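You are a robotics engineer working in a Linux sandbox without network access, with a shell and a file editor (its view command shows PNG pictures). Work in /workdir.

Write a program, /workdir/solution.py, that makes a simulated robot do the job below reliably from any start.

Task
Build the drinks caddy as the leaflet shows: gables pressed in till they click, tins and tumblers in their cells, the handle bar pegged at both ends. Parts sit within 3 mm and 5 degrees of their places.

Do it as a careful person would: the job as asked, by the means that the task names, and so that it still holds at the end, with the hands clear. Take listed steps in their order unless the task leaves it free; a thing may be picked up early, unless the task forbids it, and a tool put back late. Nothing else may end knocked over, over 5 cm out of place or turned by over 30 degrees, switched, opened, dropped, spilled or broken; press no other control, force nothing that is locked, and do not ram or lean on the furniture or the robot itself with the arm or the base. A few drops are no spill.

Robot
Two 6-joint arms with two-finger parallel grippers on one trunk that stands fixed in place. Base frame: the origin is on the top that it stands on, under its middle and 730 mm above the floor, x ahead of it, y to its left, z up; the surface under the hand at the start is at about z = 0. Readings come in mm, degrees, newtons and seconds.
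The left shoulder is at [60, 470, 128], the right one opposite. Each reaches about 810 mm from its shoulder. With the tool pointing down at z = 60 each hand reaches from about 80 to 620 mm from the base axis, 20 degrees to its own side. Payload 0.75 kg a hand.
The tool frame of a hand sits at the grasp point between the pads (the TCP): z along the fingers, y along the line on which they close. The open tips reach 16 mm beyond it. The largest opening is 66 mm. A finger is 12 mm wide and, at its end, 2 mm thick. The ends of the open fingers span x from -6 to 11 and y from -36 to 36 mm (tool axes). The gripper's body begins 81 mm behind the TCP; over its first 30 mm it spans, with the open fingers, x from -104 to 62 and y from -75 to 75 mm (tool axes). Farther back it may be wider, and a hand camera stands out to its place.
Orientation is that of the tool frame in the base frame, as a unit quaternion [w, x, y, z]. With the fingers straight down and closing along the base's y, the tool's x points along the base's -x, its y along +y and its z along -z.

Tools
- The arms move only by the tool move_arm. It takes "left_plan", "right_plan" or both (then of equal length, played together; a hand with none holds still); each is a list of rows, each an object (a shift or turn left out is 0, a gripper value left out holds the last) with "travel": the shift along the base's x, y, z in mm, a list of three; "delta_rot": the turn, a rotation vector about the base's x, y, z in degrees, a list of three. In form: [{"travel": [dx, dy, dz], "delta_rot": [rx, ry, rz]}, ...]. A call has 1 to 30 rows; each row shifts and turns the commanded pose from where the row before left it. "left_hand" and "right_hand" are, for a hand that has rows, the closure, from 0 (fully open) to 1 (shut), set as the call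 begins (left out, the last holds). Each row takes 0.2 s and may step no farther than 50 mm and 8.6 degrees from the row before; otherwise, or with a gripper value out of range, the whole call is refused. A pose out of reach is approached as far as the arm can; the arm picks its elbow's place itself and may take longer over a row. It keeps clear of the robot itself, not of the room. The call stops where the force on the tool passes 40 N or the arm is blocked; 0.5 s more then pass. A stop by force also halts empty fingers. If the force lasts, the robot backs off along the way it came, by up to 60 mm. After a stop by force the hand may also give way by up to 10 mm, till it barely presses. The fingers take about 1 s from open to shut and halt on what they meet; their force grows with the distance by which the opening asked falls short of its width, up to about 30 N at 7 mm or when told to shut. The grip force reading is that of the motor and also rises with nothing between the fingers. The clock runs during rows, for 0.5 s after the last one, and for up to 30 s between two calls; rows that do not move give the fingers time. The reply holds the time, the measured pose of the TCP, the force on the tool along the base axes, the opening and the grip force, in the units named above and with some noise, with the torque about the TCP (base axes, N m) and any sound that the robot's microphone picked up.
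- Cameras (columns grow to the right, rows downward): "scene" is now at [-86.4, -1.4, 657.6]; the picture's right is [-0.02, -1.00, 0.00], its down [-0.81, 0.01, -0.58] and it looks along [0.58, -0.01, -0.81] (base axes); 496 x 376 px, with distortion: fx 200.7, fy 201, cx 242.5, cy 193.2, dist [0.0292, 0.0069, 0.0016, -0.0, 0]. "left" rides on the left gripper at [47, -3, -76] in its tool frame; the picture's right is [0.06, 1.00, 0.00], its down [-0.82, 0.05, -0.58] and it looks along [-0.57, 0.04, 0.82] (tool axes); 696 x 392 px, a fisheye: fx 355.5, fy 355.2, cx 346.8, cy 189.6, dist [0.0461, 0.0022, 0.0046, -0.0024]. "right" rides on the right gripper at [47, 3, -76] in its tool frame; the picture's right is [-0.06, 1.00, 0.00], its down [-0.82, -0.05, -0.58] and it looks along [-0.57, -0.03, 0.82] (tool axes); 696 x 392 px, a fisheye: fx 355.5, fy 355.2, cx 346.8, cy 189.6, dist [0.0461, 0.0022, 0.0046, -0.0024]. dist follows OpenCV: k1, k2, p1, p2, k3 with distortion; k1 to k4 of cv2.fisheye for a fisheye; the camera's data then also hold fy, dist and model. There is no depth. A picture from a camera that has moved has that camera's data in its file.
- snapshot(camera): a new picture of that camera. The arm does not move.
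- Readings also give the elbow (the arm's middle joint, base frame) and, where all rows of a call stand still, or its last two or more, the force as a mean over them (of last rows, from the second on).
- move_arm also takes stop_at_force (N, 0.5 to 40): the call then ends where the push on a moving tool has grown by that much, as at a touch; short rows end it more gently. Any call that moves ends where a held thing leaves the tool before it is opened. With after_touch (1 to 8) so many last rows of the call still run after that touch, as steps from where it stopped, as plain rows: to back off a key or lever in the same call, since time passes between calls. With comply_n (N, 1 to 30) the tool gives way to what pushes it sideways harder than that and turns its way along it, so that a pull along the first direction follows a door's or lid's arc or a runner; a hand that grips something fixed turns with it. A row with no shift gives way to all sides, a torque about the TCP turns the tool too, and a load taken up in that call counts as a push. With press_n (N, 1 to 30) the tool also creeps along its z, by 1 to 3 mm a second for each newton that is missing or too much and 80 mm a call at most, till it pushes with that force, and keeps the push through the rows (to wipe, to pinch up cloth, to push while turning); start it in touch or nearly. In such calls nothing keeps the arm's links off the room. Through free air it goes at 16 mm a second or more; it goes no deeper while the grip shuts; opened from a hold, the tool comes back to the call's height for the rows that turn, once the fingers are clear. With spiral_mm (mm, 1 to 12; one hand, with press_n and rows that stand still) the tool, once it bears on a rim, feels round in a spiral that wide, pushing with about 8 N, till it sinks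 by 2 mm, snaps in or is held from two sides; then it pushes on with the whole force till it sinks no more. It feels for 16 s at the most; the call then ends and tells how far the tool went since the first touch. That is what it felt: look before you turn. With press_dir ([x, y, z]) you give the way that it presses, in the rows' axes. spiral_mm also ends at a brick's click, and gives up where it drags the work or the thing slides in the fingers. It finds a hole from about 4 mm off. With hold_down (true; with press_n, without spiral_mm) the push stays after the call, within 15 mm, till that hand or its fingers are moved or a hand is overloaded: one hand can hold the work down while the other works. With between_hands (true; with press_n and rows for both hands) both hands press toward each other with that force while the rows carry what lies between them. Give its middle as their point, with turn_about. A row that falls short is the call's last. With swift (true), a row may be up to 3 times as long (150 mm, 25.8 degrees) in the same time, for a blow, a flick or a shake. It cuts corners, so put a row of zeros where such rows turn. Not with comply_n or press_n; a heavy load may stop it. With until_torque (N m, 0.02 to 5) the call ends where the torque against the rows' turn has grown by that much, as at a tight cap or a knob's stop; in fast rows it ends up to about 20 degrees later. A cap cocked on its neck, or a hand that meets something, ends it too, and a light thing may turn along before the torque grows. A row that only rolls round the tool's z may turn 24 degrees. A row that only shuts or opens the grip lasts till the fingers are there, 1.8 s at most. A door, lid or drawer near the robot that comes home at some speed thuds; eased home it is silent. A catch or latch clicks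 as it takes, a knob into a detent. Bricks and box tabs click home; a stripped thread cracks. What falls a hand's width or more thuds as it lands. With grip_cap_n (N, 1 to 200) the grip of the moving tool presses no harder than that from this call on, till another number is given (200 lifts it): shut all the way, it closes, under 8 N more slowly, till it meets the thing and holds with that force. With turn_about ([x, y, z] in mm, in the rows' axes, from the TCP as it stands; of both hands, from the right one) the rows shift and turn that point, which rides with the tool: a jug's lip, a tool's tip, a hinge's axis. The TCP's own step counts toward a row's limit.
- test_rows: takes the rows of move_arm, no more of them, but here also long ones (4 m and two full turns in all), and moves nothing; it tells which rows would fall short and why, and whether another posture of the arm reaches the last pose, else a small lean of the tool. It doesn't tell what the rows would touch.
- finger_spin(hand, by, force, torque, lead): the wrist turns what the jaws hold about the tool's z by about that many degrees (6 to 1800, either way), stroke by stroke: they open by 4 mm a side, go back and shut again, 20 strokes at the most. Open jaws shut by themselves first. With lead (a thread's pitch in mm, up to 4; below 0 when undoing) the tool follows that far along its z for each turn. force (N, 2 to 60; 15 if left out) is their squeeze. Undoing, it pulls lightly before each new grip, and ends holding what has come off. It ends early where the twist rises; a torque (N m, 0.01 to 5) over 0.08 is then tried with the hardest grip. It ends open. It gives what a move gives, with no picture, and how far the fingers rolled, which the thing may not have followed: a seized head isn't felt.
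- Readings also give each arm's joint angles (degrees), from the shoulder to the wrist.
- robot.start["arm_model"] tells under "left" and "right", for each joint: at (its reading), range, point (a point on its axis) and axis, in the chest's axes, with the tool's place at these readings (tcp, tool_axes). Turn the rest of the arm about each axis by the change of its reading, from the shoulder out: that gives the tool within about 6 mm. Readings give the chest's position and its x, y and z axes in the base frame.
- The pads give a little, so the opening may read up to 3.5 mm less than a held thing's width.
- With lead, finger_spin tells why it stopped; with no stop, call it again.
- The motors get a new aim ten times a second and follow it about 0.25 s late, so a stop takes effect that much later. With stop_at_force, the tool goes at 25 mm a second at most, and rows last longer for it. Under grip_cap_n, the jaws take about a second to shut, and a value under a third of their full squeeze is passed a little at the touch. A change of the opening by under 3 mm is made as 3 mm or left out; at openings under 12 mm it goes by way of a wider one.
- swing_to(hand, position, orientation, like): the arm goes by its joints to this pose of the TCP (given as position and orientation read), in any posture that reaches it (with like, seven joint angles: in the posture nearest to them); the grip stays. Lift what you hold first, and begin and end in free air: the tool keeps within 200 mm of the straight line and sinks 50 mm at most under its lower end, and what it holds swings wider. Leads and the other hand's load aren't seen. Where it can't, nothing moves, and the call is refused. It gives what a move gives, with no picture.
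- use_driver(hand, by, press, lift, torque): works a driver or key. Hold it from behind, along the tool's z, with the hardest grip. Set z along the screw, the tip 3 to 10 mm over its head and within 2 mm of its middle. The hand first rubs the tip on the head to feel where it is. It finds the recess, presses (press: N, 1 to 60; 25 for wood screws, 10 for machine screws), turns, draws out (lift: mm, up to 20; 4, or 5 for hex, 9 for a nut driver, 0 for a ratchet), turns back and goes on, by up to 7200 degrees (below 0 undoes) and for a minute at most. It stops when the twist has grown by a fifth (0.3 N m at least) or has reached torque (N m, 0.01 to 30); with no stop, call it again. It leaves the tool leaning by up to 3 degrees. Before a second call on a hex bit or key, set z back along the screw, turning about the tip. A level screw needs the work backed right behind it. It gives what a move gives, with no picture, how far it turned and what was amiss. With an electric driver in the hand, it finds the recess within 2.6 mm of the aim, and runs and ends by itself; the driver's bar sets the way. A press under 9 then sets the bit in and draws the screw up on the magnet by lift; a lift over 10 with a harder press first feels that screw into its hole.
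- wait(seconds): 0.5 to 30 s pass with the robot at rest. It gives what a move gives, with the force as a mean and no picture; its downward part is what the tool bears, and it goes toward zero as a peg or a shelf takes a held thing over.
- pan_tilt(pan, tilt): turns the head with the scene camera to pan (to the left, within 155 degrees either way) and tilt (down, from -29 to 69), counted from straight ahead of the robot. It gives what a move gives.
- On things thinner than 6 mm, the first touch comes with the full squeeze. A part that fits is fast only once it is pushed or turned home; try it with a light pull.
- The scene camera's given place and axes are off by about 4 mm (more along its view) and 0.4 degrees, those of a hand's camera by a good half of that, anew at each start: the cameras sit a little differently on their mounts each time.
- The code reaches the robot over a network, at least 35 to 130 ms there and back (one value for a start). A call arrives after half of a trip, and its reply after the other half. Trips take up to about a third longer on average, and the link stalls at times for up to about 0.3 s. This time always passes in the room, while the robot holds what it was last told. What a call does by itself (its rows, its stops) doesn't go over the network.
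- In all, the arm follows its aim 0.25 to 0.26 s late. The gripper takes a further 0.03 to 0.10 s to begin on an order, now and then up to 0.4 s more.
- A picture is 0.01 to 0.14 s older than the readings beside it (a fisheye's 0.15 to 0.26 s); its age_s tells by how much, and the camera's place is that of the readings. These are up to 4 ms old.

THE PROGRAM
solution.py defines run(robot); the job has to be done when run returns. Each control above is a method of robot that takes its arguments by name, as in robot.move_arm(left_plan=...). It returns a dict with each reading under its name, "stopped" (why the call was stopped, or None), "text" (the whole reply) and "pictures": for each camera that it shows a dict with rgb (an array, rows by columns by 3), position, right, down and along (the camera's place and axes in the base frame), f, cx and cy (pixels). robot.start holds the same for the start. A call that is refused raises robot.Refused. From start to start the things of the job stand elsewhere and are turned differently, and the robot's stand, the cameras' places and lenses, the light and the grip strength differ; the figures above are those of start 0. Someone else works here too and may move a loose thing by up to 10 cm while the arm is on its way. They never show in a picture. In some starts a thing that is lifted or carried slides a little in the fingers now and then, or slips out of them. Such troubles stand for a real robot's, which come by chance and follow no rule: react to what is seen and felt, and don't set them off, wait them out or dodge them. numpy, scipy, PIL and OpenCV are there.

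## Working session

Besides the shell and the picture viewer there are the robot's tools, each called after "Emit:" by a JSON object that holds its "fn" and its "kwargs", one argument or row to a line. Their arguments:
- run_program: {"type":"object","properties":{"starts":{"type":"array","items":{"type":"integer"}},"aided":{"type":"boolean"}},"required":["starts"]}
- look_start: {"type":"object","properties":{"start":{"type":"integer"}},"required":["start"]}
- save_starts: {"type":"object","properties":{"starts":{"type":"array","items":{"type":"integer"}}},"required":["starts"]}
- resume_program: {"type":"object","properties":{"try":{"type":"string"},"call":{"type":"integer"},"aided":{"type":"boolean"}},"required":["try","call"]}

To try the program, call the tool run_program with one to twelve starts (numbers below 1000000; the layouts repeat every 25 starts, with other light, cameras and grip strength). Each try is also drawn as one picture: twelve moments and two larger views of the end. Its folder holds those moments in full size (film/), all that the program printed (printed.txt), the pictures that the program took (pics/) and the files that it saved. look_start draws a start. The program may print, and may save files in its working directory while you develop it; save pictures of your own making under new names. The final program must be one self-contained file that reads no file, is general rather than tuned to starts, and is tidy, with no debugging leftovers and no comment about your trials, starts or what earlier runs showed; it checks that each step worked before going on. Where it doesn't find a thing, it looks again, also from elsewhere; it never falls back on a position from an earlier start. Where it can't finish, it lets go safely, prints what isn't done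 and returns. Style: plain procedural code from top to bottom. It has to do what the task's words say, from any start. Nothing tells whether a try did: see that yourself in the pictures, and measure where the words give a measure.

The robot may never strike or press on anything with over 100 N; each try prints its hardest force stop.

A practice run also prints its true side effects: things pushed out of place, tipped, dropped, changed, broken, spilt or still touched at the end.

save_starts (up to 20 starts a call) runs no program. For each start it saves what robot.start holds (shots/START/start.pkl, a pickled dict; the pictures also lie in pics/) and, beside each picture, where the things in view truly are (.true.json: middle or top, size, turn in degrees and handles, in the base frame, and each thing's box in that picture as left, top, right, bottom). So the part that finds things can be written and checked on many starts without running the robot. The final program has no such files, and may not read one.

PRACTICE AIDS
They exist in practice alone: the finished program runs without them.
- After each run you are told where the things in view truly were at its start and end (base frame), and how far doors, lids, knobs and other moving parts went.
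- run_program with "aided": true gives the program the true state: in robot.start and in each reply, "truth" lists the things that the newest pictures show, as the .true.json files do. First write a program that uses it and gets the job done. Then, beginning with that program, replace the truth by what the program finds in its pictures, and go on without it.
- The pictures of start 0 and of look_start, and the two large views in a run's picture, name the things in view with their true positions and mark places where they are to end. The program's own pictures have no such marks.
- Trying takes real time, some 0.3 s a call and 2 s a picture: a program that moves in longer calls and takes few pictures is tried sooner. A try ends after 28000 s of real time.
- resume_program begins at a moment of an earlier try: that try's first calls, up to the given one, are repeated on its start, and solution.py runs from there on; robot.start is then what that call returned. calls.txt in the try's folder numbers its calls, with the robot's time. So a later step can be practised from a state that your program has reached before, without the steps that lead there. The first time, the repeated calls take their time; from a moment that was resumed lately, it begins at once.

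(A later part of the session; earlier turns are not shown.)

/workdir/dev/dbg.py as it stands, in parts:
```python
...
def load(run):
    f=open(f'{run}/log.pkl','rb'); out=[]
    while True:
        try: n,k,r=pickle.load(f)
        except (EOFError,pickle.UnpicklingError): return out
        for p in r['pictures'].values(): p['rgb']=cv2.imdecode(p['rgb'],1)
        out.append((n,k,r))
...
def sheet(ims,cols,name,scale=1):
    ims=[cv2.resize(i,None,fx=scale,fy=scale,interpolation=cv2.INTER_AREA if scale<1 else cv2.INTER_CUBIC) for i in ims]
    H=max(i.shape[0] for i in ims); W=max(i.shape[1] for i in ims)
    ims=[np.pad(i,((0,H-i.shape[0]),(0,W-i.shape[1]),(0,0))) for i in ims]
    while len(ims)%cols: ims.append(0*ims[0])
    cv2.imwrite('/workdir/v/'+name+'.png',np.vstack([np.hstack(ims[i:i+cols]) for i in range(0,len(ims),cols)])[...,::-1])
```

View /workdir/start0/pics/000_scene.png

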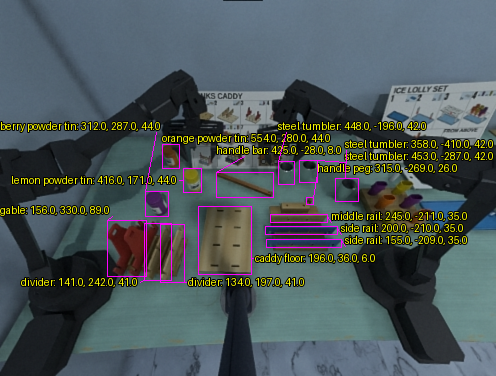

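```bash
cd /workdir; ls -lt v | head -50; cat tab.py; python tab.py | head -80; cat shots/0/pics/000_scene.true.json | head -60
```

```text
total 3656
-rw-r--r-- 1 agent agent 1139131 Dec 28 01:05 c.png
-rw-r--r-- 1 agent agent  432243 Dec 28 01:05 b.png
-rw-r--r-- 1 agent agent 2166501 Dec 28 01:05 a.png
import json,glob,sys,pickle
for s in list(range(30))+[50,51,75]:
    T={}
    for c in ['scene','left','right']:
        for t in json.load(open(f'shots/{s}/pics/000_{c}.true.json'))['things']:
            T[(t['name'],tuple(t['centre']))]=t
    def f(n,z=False):
        return ' '.join('(%d,%d%s|%d%s)'%(t['centre'][0],t['centre'][1],',%d'%t['centre'][2] if z else '',t['yaw'],' T%d'%t['tilt'] if t['tilt'] else '') for k,t in sorted(T.items()) if k[0]==n)
    print(s,'F',f('caddy floor'),'G',f('gable'),'M',f('middle rail'),'P',f('handle peg',1),'B',f('handle bar'))
0 F (196,36|177) G (156,330|-99) M (245,-211|-92) P (270,-195,18|-3 T90) (315,-269,26|-180) B (425,-28|-117)
1 F (256,7|-158) G (246,326|-102) M (216,-260|-92) P (265,-292,40|88) (381,-292,26|34) B (452,-31|-99)
2 F (283,25|-92) G (338,403|-96) M (292,-236|-93) P (340,-268,40|87) (372,-210,26|-68) B (407,47|-89)
3 F (261,191|-124) G (272,550|-67) M (243,-73|-79) P (310,-116,40|-130 T3) (395,-49,26|154) B (457,204|102)
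4 F (259,29|92) G (262,369|-109) M (259,-217|-69) P (261,-150,18|9 T90) (289,-206,40|167 T5) B (415,70|-70)
5 F (263,2|1) G (128,329|-66) M (299,-272|-97) P (305,-403,26|176) (352,-249,40|83) B (418,-42|-95)
6 F (232,62|-164) G (272,416|-95) M (206,-187|-58) P (261,-213,40|9 T3) (261,-128,26|-9) B (436,51|-96)
7 F (194,34|171) G (237,348|-115) M (274,-274|-95) P (308,-206,18|170 T90) (329,-334,40|-66 T3) B (460,6|-76)
8 F (242,28|-12) G (229,318|-89) M (209,-242|-89) P (260,-271,40|91) (282,-208,26|36) B (403,16|-89)
9 F (218,201|40) G (251,521|-88 T3) M (220,-83|-88) P (253,-27,18|155 T90) (323,-189,26|180) B (403,199|-95)
10 F (261,24|-84) G (224,328|-116) M (279,-279|-92) P (329,-310,40|88) (351,-245,26|164) B (445,-12|-66)
11 F (178,-13|-103) G (242,306|-115) M (285,-286|-55 T4) P (310,-232,40|125) (311,-284,33|66 T33) B (410,18|-139)
12 F (317,87|-1) G (265,398|-88) M (188,-164|-92) P (240,-78,18|89 T90) (393,-231,26|157) B (488,68|94)
13 F (235,75|-107) G (309,418|-106) M (215,-197|-77) P (236,-170,18|-169 T90) (269,-128,18|-136 T90) B (434,72|97)
14 F (239,158|-177) G (268,423|-94) M (209,-182|-85) P (231,-117,18|180 T90) (245,-223,40|-1 T5) B (404,68|-96)
15 F (224,24|-4) G (284,332|-110) M (238,-242|-74) P (278,-199,40|106) (295,-257,40|106) B (485,25|-86)
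16 F (231,72|178) G (260,370|-95) M (204,-170|-96) P (245,-228,40|7 T3) (271,-175,40|173 T3) B (422,115|-97)
17 F (222,101|139) G (256,415|-85) M (237,-210|-89) P (305,-149,18|96 T114) (324,-214,27|-78 T53) B (459,119|-80)
18 F (285,-4|-105) G (148,334|-82) M (300,-304|-79) P (361,-225,26|-160) (410,-381,26|9) B (466,-4|71)
19 F (223,91|-117) G (282,439|-113) M (241,-218|-64) P (299,-223,40|116) (375,-21,26|157) B (429,72|-99)
20 F (222,67|96) G (259,381|-74) M (208,-230|-58) P (266,-229,40|122) (330,-129,26|-30) B (475,58|82)
21 F (247,-10|-97) G (185,347|-65) M (297,-281|-84) P (327,-255,40|-146 T3) (359,-215,13|86 T102) B (470,10|-106)
22 F (284,-22|-83) G (240,285|-79) M (257,-274|-80 T5) P (287,-312,33|83 T34) (303,-236,40|100) B (423,15|-94)
23 F (271,31|-74) G (249,354|-91) M (228,-264|-106) P (303,-262,26|71) (389,-280,26|-70) B (453,49|-80)
24 F (260,-1|-10) G (207,301|-81) M (304,-261|-82) P (338,-277,39|-162 T6) (349,-224,40|98) B (464,14|-90)
25 F (196,36|177) G (156,330|-99) M (245,-211|-92) P (270,-195,18|-3 T90) (315,-269,26|-180) B (425,-28|-117)
26 F (256,7|-158) G (246,326|-102) M (216,-260|-92) P (265,-292,40|88) (381,-292,26|34) B (452,-31|-99)
27 F (283,25|-92) G (338,403|-96) M (292,-236|-93) P (340,-268,40|87) (372,-210,26|-68) B (407,47|-89)
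28 F (261,191|-124) G (272,550|-67) M (243,-73|-79) P (310,-116,40|-130 T3) (395,-49,26|154) B (457,204|102)
29 F (259,29|92) G (262,369|-109) M (259,-217|-69) P (261,-150,18|9 T90) (289,-206,40|167 T5) B (415,70|-70)
50 F (196,36|177) G (156,330|-99) M (245,-211|-92) P (270,-195,18|-3 T90) (315,-269,26|-180) B (425,-28|-117)
51 F (256,7|-158) G (246,326|-102) M (216,-260|-92) P (265,-292,40|88) (381,-292,26|34) B (452,-31|-99)
75 F (196,36|177) G (156,330|-99) M (245,-211|-92) P (270,-195,18|-3 T90) (315,-269,26|-180) B (425,-28|-117)
{"time_s": 0.0, "things": [{"name": "caddy floor", "centre": [196.0, 36.0, 6.0], "size": [234.0, 166.0, 12.0], "yaw": 177.0, "tilt": 0, "foot_top_z": [0.0, 12.0], "box": [198, 206, 251, 274]}, {"name": "divider", "centre": [141.0, 242.0, 41.0], "size": [6.0, 162.0, 61.0], "yaw": -99.0, "tilt": 0, "foot_top_z": [10.0, 71.0], "box": [144, 223, 171, 280]}, {"name": "side rail", "centre": [155.0, -209.0, 35.0], "size": [230.0, 6.0, 50.0], "yaw": -92.0, "tilt": 0, "foot_top_z": [10.0, 60.0], "box": [266, 239, 341, 247]}, {"name": "handle peg", "centre": [270.0, -195.0, 18.0], "size": [16.0, 16.0, 52.0], "yaw": -3.0, "tilt": 90, "foot_top_z": [8.0, 27.0]}, {"name": "divider", "centre": [134.0, 197.0, 41.0], "size": [6.0, 162.0, 61.0], "yaw": -99.0, "tilt": 0, "foot_top_z": [10.0, 71.0], "box": [160, 224, 184, 282]}, {"name": "side rail", "centre": [200.0, -210.0, 35.0], "size": [230.0, 6.0, 50.0], "yaw": -92.0, "tilt": 0, "foot_top_z": [10.0, 60.0], "box": [265, 226, 337, 234]}, {"name": "handle peg", "centre": [315.0, -269.0, 26.0], "size": [16.0, 16.0, 52.0], "yaw": -180.0, "tilt": 0, "foot_top_z": [0.0, 52.0], "box": [306, 197, 313, 204]}, {"name": "middle rail", "centre": [245.0, -211.0, 35.0], "size": [190.0, 6.0, 50.0], "yaw": -92.0, "tilt":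 0, "foot_top_z": [10.0, 60.0], "box": [270, 214, 327, 222]}, {"name": "handle bar", "centre": [425.0, -28.0, 8.0], "size": [252.0, 16.0, 16.0], "yaw": -117.0, "tilt": 0, "foot_top_z": [0.0, 16.0], "box": [216, 172, 273, 197]}, {"name": "orange powder tin", "centre": [554.0, 280.0, 44.0], "size": [53.0, 53.0, 88.0], "yaw": -34.0, "tilt": 0, "foot_top_z": [0.0, 88.0], "box": [162, 144, 179, 168]}, {"name": "steel tumbler", "centre": [448.0, -196.0, 42.0], "size": [54.0, 53.0, 84.0], "yaw": -24.0, "tilt": 0, "foot_top_z": [0.0, 84.0], "box": [278, 161, 294, 184]}, {"name": "lemon powder tin", "centre": [416.0, 171.0, 44.0], "size": [53.0, 53.0, 88.0], "yaw": -154.0, "tilt": 0, "foot_top_z": [0.0, 88.0], "box": [183, 168, 201, 192]}, {"name": "steel tumbler", "centre": [453.0, -287.0, 42.0], "size": [54.0, 53.0, 84.0], "yaw": 87.0, "tilt": 0, "foot_top_z": [0.0, 84.0], "box": [299, 160, 317, 182]}, {"name": "berry powder tin", "centre": [312.0, 287.0, 44.0], "size": [53.0, 53.0, 88.0], "yaw": -35.0, "tilt": 0, "foot_top_z": [0.0, 88.0], "box": [145, 191, 168, 216]}, {"name": "steel tumbler", "centre": [358.0, -410.0, 42.0], "size": [54.0, 53.0, 84.0], "yaw": 135.0, "tilt": 0, "foot_top_z": [0.0, 84.0], "box": [335, 178, 358, 201]}, {"name": "gable", "centre": [156.0, 330.0, 89.0], "size": [6.0, 162.0, 158.0], "yaw": -99.0, "tilt": 0, "foot_top_z": [10.0, 168.0], "box": [107, 220, 146, 276]}]}
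```

View /workdir/v/a.png

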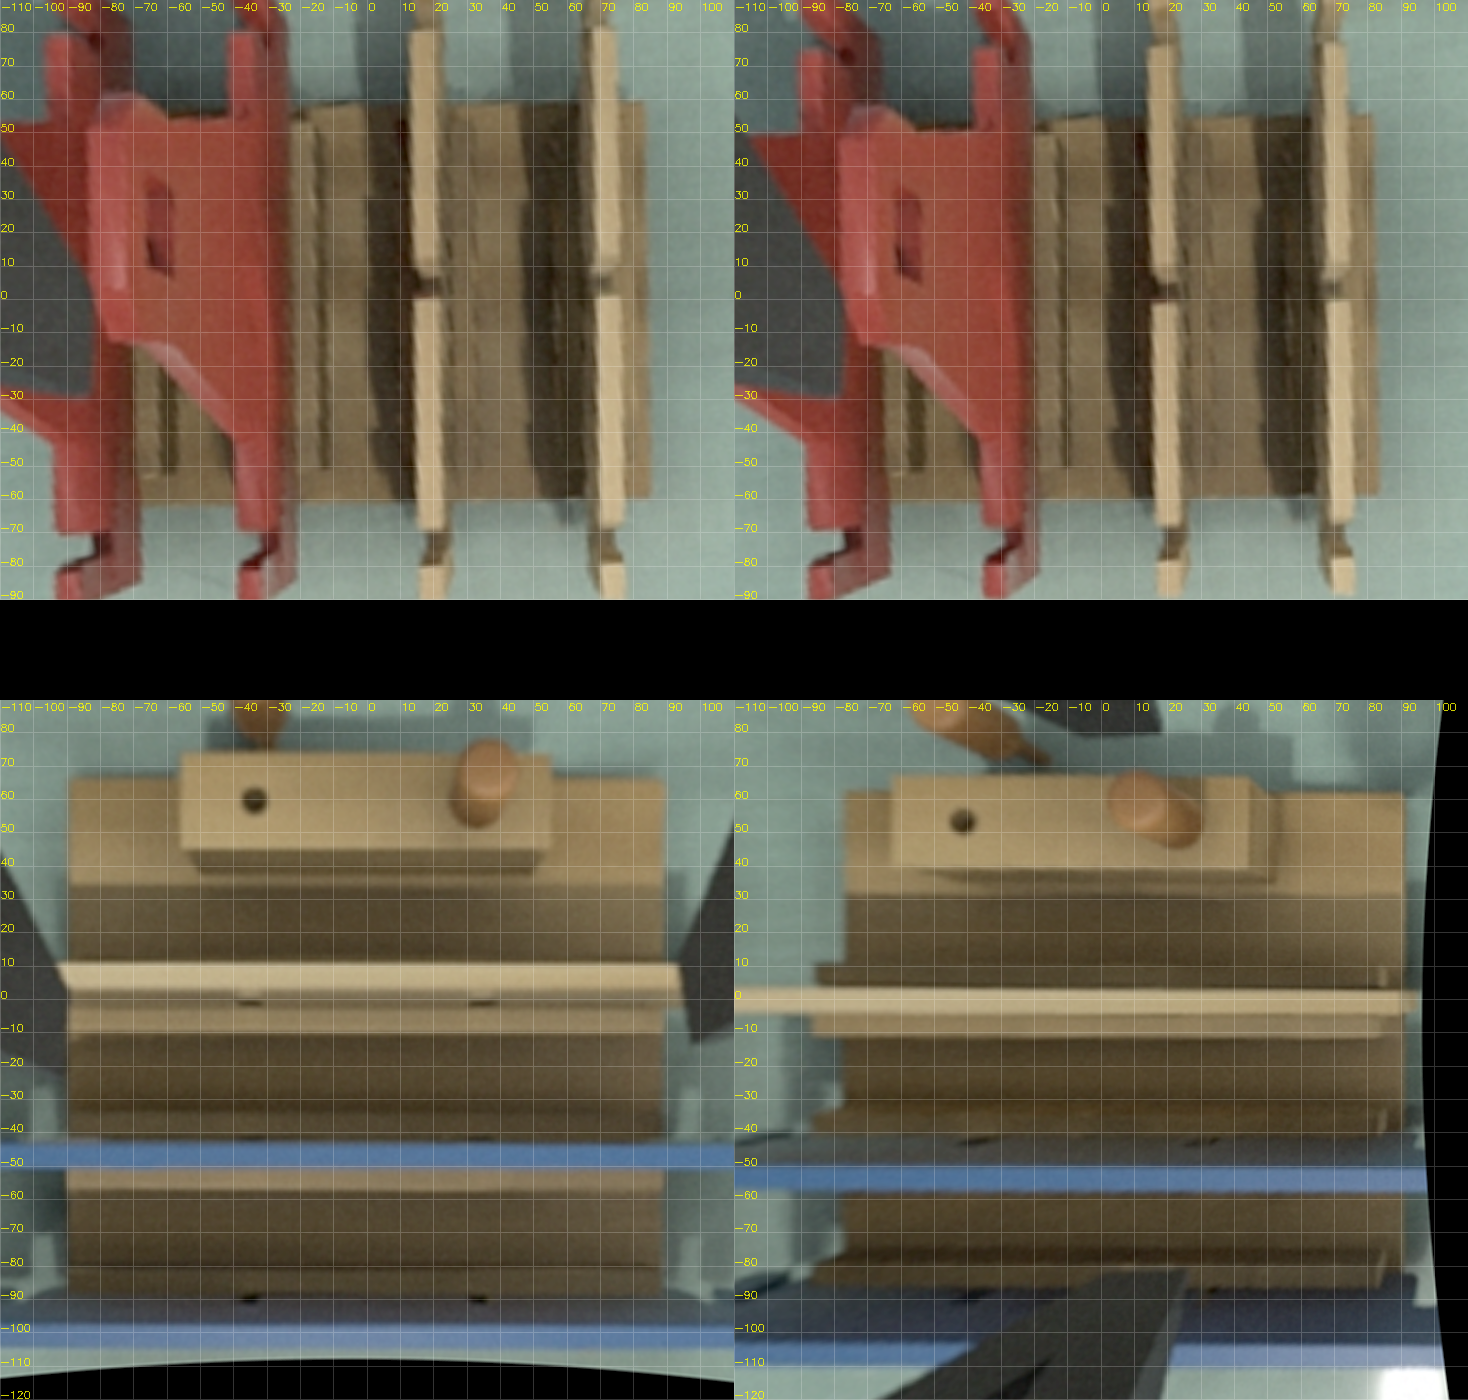

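View /workdir/v/c.png

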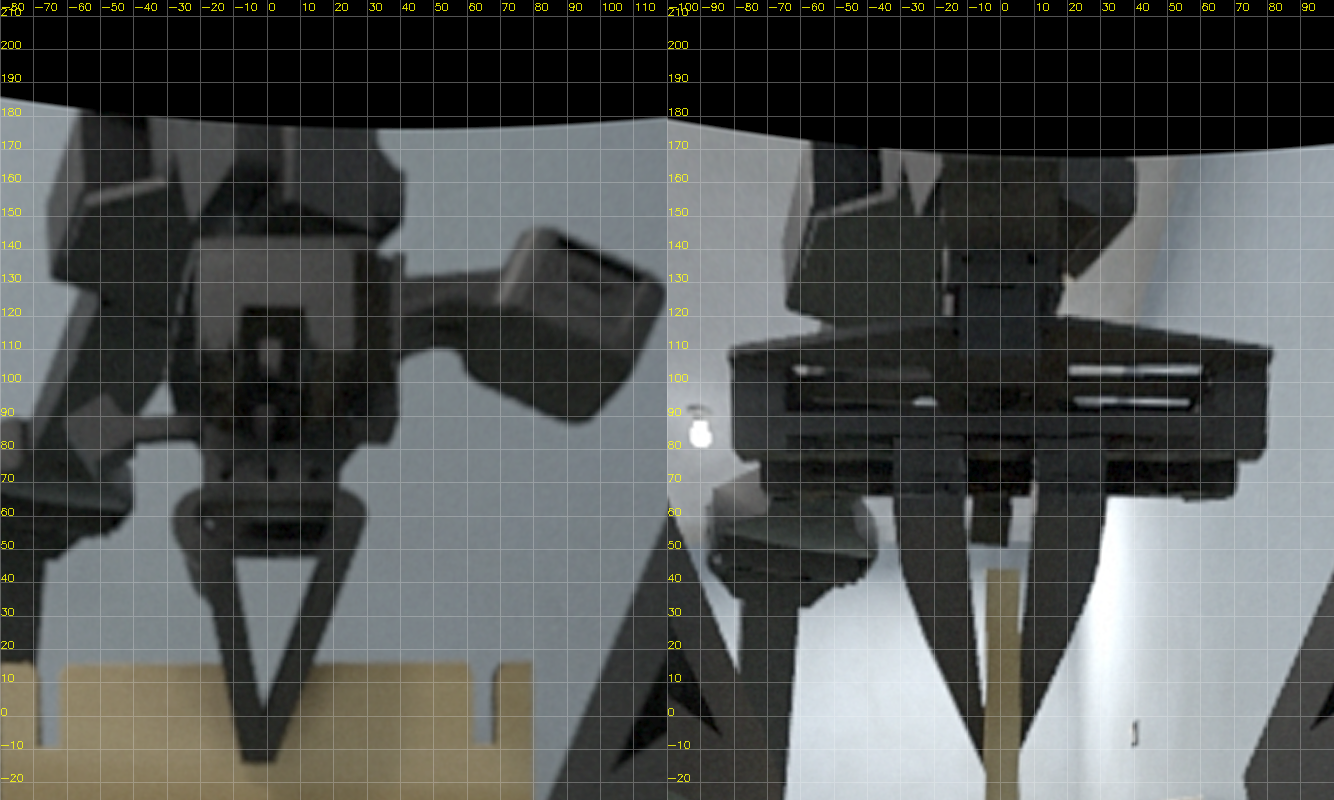

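```bash
cd /workdir; cat dev/cal3.py dev/cal4.py dev/cal1.py; ls runs/*; ls pics
```

```text
from cal1 import *
np.set_printoptions(suppress=True,linewidth=200,precision=2)
S=np.array([[x,y,0.] for x in(-99,-33,33,99) for y in(-33,33)])
def match(P,F):
    uv=slots(P)
    if len(uv)<5: return None
    T0=inv(campose(P))@F; pr=proj(P,app(T0,S)); best=None; ra=rays(P,uv); rb=app(T0,S); rb/=np.linalg.norm(rb,axis=1)[:,None]
    for a in ra:
        for b in rb:
            if a@b<np.cos(np.radians(8)): continue
            for roll in range(-6,7,2):
                R=Rv(a*roll)@Ro.from_rotvec(np.cross(b,a)).as_matrix()
                D=np.linalg.norm(ra[:,None]-(rb@R.T)[None],axis=2)*355; c=np.minimum(D.min(1),15).sum()+0.5*np.linalg.norm(rv(R))
                if best is None or c<best[0]: best=(c,D)
    if best is None: return None
    D=best[1]; ok=D.min(1)<15; j=D.argmin(1)[ok]
    if ok.sum()<5: return None
    r=least_squares(lambda x:(proj(P,app(T0@tw(x),S[j]))-uv[ok]).ravel(),np.zeros(6))
    if np.sqrt(np.mean(r.fun**2))>.4: return None
    return S[j],uv[ok],T0@tw(r.x)
def grav(h,q):
    T,o=frames(h,q); pts=[((o[1][0]+o[2][0])/2,.8,1),((o[2][0]+o[4][0])/2,.8,2),(T[:3,3]-120*T[:3,2],.9,5)]
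    return np.array([sum(m*9.81e-3*np.cross(p-o[j][0],[0,0,-1])@o[j][1] for p,m,k in pts if k>=j) for j in range(6)])
D={}
for run in sys.argv[1:]:
    L=load(run); t=[t for t in L[0][2]['truth'] if t['name']=='caddy floor'][0]
    F=pose(rot('z',t['yaw']),np.array(t['centre'])+[0,0,6])
    for n,k,r in L:
        if n=='move_arm': last=r
        if n=='note': cmd=k['cmd']
        if n=='snapshot' and k['camera']!='scene':
            h=k['camera'];P=r['pictures'][h]; o=match(P,F)
            if not o: continue
            q=ik(h,Tread(h,last),qread(h,last)); tau=jac(h,q).T@np.r_[np.array(last[h+'_force'])*.0573,np.array(last[h+'_ft_torque'])]
            D.setdefault(run,{'F':F}).setdefault(h,[]).append(dict(q=q,X=inv(fk(h,q))@campose(P),P={k:v for k,v in P.items() if k!='rgb'},S=o[0],uv=o[1],T=o[2],g=grav(h,q),tau=tau,lag=q-ik(h,cmd,q)))
pickle.dump(D,open('dev/cal.pkl','wb'))
from cal1 import *
np.set_printoptions(suppress=True,linewidth=200,precision=2)
D=pickle.load(open('dev/cal.pkl','rb'))
for run,d in D.items():
  for h in SH:
    if h not in d: continue
    obs=d[h]; print(run,h,len(obs))
    if 0:
        for o in obs[:10]: print('   ',o['q'].round(0),'lag',o['lag'],'tau',o['tau'],'g',o['g'])
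    for name,sg in [('off',[1,1,1,1,0,0,0]),('off+mount',[1,1,1,1,1,0,0]),('+grav',[1,1,1,1,1,1,0]),('+tau',[1,1,1,1,1,1,1])]:
        sig=np.r_[[3]*6,[.5,.5,.4],np.array([1.5]*3+[.2]*3)*sg[4],np.array([.5]*6)*sg[5],np.array([.5]*6)*sg[6]]
        def cam(x,o):
            x=x*sig
            return inv(fk(h,o['q']+x[:6]+x[15:21]*o['g']+x[21:27]*o['tau'])@o['X']@tw(x[9:15]))@d['F']@tw([x[6],x[7],0,0,0,x[8]])
        def f(x): return np.concatenate([(proj(o['P'],app(cam(x,o),o['S']))-o['uv']).ravel()/.5 for o in obs]+[x])
        r=least_squares(f,np.zeros(27)); x=r.x*sig
        E=np.array([(inv(cam(r.x,o))@inv(o['X']))[:3,3]-(inv(o['T'])@inv(o['X']))[:3,3] for o in obs])
        print('  ',name,'px %.2f'%(np.sqrt(np.mean(r.fun[:-27]**2))*.5),'tcp',E.std(0),x[:6],x[9:15],x[15:21] if sg[5] else '',x[21:] if sg[6] else '')
import sys; sys.path.insert(0,'/workdir/dev')
from exp import *; from cam0 import *
from scipy.optimize import least_squares
from scipy import ndimage as ni
def slots(P):
    im=P['rgb'].astype(float); wood=(im[...,0]>im[...,1]*1.05)&(im[...,0]>im[...,2]*1.4)&(im[...,0]>70)
    g=cv2.cvtColor(P['rgb'],cv2.COLOR_RGB2GRAY); cl=cv2.morphologyEx(g,cv2.MORPH_CLOSE,np.ones((21,21),np.uint8))
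    d=(g<cl*0.7); lab,n=ni.label(d); out=[]
    for i,s in enumerate(ni.find_objects(lab)):
        m=lab==i+1; a=m.sum()
        if a<40 or a>900: continue
        ring=ni.binary_dilation(m,iterations=5)&~ni.binary_dilation(m,iterations=2)
        if wood[ring].mean()<.93: continue
        out.append(ni.center_of_mass(m)[::-1])
    return np.array(out)
def fit(P,F,S):
    uv=slots(P)
    if len(uv)<5: return None
    T0=inv(campose(P))@F; pr=proj(P,app(T0,S)); best=None
    for a in uv:
        for b in pr:
            if np.linalg.norm(a-b)>45: continue
            D=np.linalg.norm(uv[:,None]-(pr+a-b)[None],axis=2); c=np.minimum(D.min(1),15).sum()+0.05*np.linalg.norm(a-b)
            if best is None or c<best[0]: best=(c,D)
    if best is None: return None
    D=best[1]; ok=D.min(1)<18; j=D.argmin(1)[ok]
    if ok.sum()<5: return None
    r=least_squares(lambda x:(proj(P,app(T0@tw(x),S[j]))-uv[ok]).ravel(),np.zeros(6))
    return T0@tw(r.x),np.sqrt(np.mean(r.fun**2)),ok.sum()
if __name__=='__main__':
    L=load('runs/005_start2'); t=[t for t in L[0][2]['truth'] if t['name']=='caddy floor'][0]
    F=pose(rot('z',t['yaw']),np.array(t['centre'])+[0,0,6]); S=np.array([[x,y,0.] for x in(-99,-33,33,99) for y in(-33,33)])
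    ims=[]
    for n,k,r in L:
        if n=='snapshot' and k['camera']!='scene':
            P=r['pictures'][k['camera']]; o=fit(P,F,S)
            if o and o[2]==8: print(k,o[1:]); ims.append(ortho(P,o[0],(-130,130),(-95,95),.25))
    m=np.median(ims,0).astype(np.uint8); cv2.imwrite('v/a.png',m[...,::-1])
runs/002_start1:
pics

runs/004_start0:
calls.txt
film
film.png
pics
printed.txt
solution.py

runs/005_start2:
calls.txt
film
film.png
log.pkl
pics
printed.txt
solution.py

runs/005_start4:
calls.txt
film
film.png
log.pkl
pics
printed.txt
solution.py

runs/006_start2:
calls.txt
film
film.png
log.pkl
pics
printed.txt
solution.py

runs/007_start2:
calls.txt
film
film.png
log.pkl
pics
printed.txt
solution.py
```

```bash
cd /workdir; cat > dev/sh.py <<'E'
import sys; sys.path.insert(0,'/workdir/dev')
from dbg import *
L=load(sys.argv[1]); ims=[]; tag=''
for n,k,r in L:
    if n=='note': tag=k.get('tag','')
    if n=='snapshot':
        P=r['pictures'][k['camera']]; im=P['rgb'] if k['camera']=='scene' else P['rgb'][::-1,::-1].copy()
        cv2.putText(im,f'{len(ims)} {tag} {k["camera"]}',(5,20),0,.6,(255,255,0),2); ims.append(im)
print(len(ims))
sel=eval(sys.argv[2]) if len(sys.argv)>2 else range(len(ims))
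sheet([ims[i] for i in sel],int(sys.argv[3]) if len(sys.argv)>3 else 3,'a',float(sys.argv[4]) if len(sys.argv)>4 else .7)
E
python dev/sh.py runs/007_start2; cp v/a.png v/b.png;  python dev/sh.py runs/006_start2
```

```text
16
66
```

View /workdir/v/b.png

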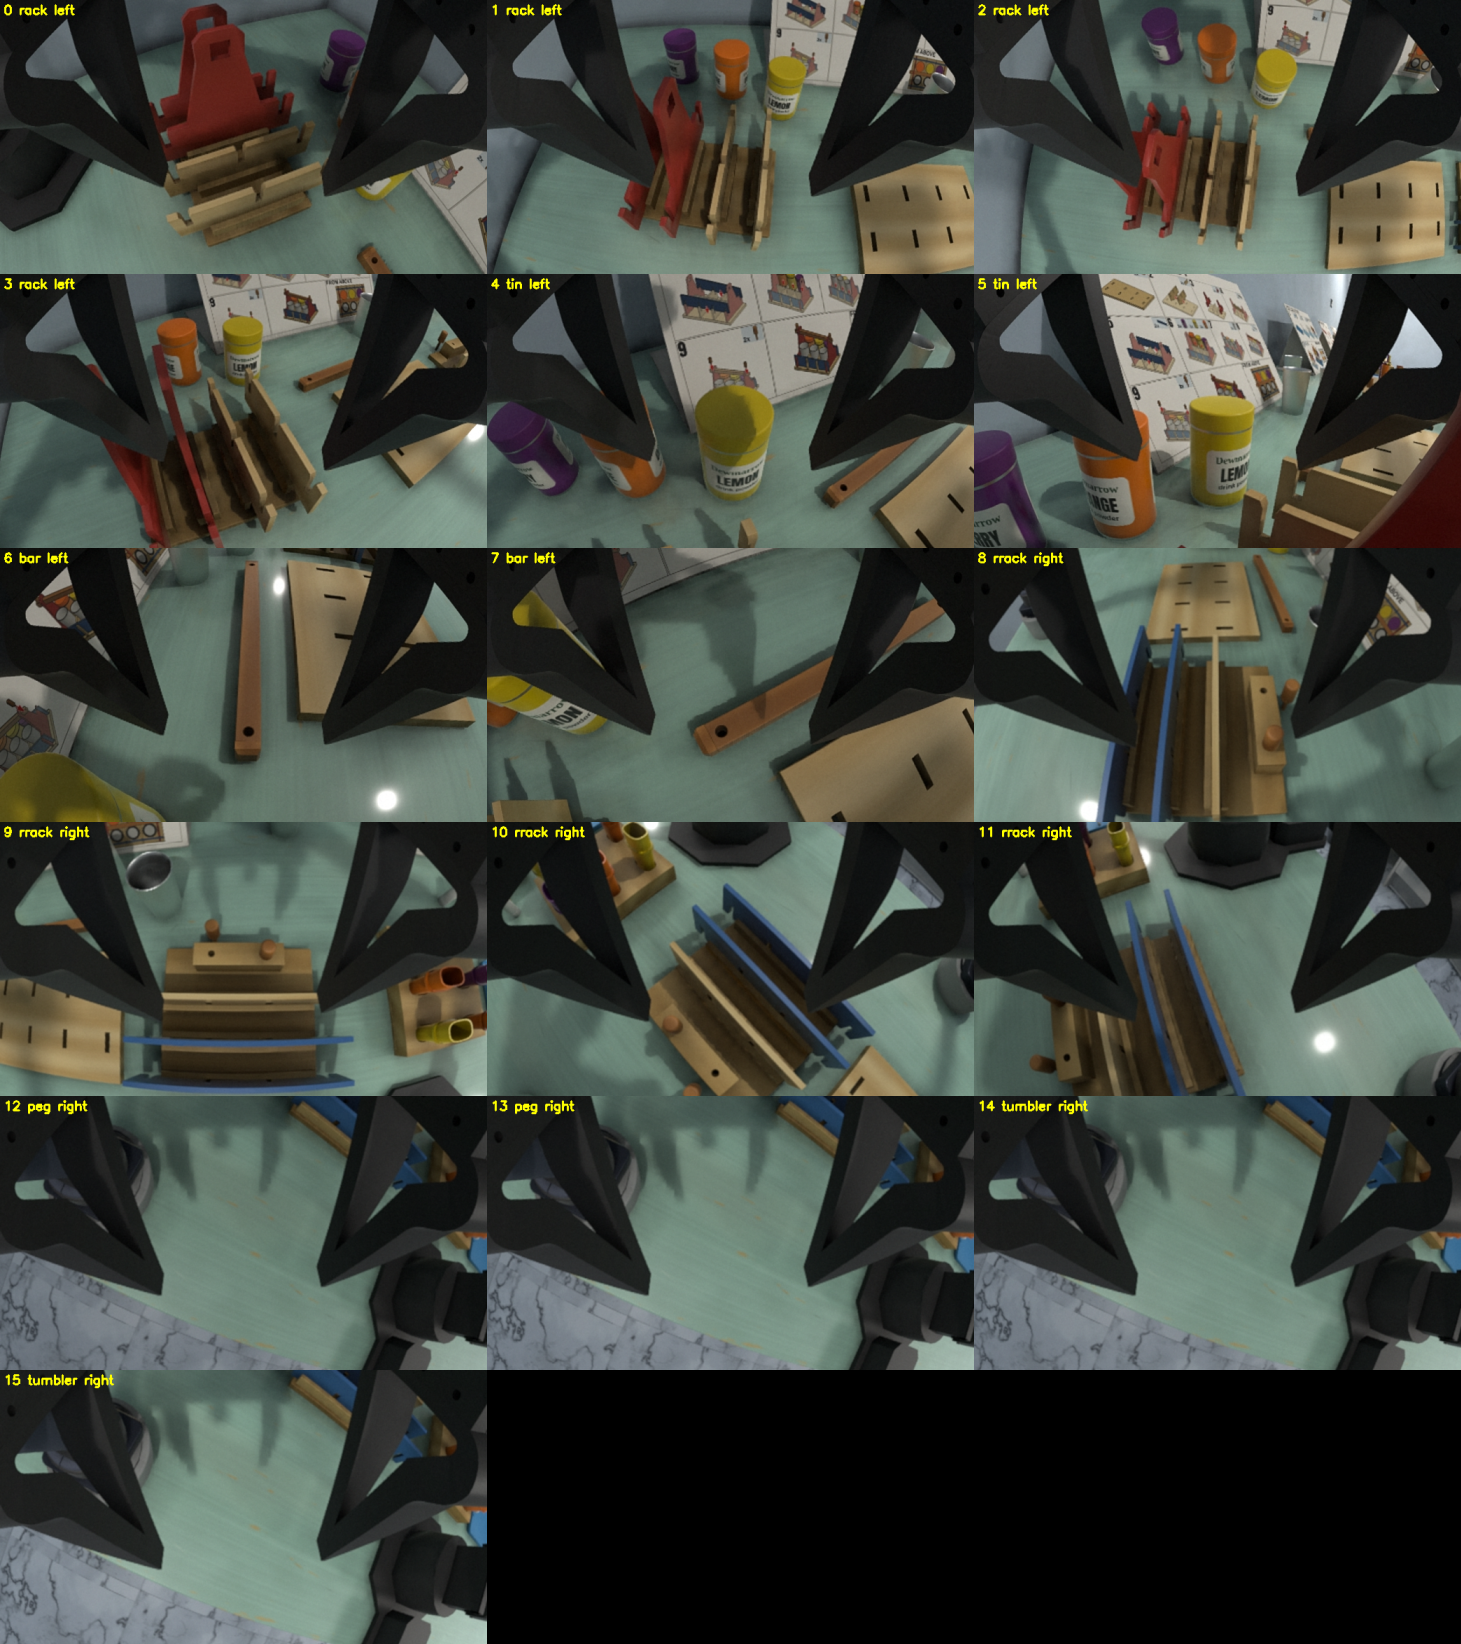

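View /workdir/v/a.png

```text
read_image /workdir/v/a.png failed: ret.returncode=1, ret.stderr=b'convert: the picture is 1461x6028 pixels; each side may be at most 4096\n'
```

```bash
cd /workdir; python dev/sh.py runs/006_start2 "range(14,66,3)" 3 .7
```

```text
66
```

View /workdir/v/a.png

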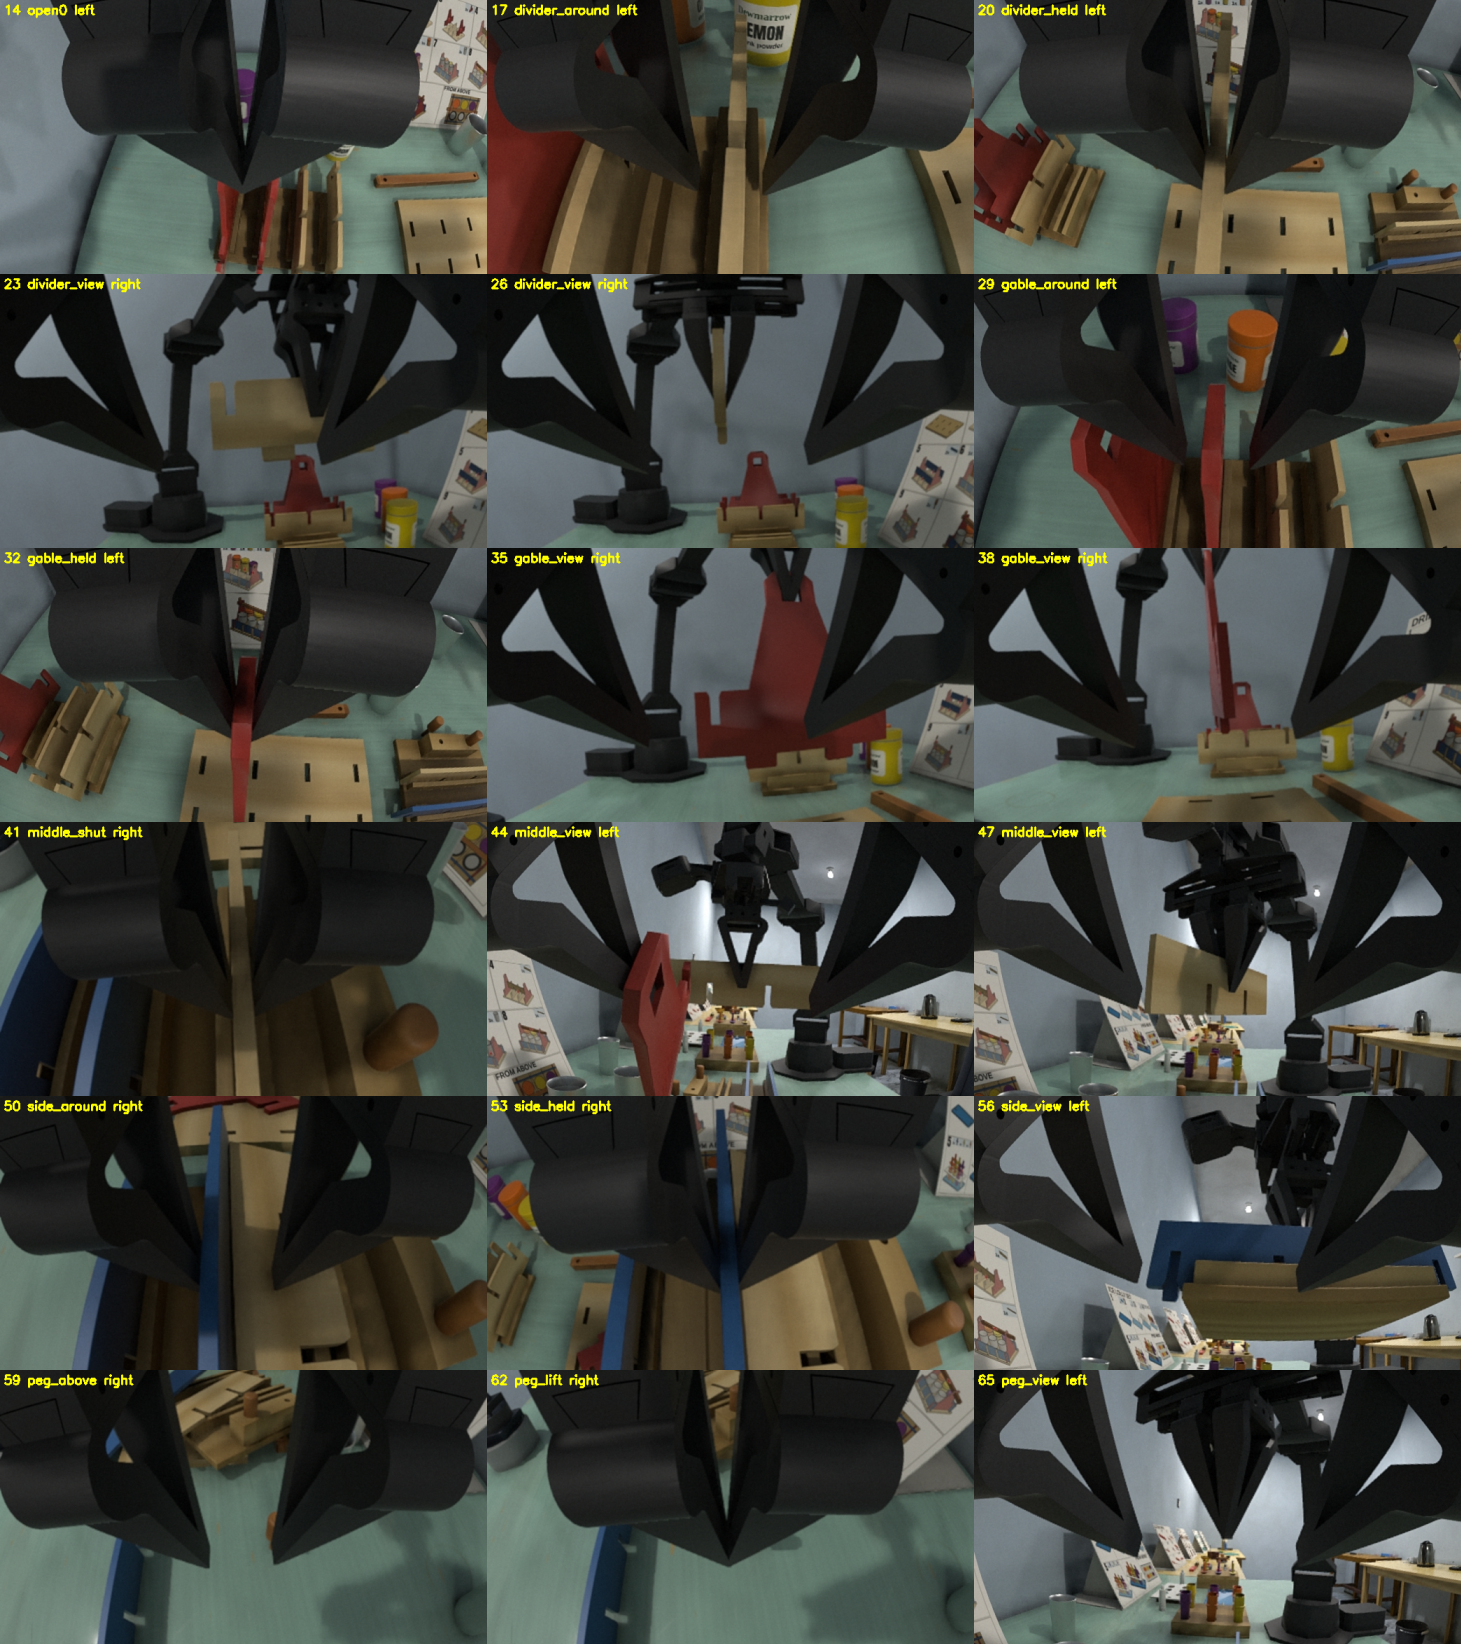

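```bash
cd /workdir; cat > /tmp/s.py <<'E'
import sys; sys.path.insert(0,'/workdir/dev')
from dbg import *
ims=[]
for s in [1,3,5,9,11,12,17,18,21,26,52,77]:
    P=pickle.load(open(f'shots/{s}/start.pkl','rb'))['pictures']['scene']
    im=P['rgb'][70:340].copy(); cv2.putText(im,str(s),(5,20),0,.6,(255,255,0),2); ims.append(im)
sheet(ims,3,'a',1.2)
E
python /tmp/s.py
```

```text
(no output)
```

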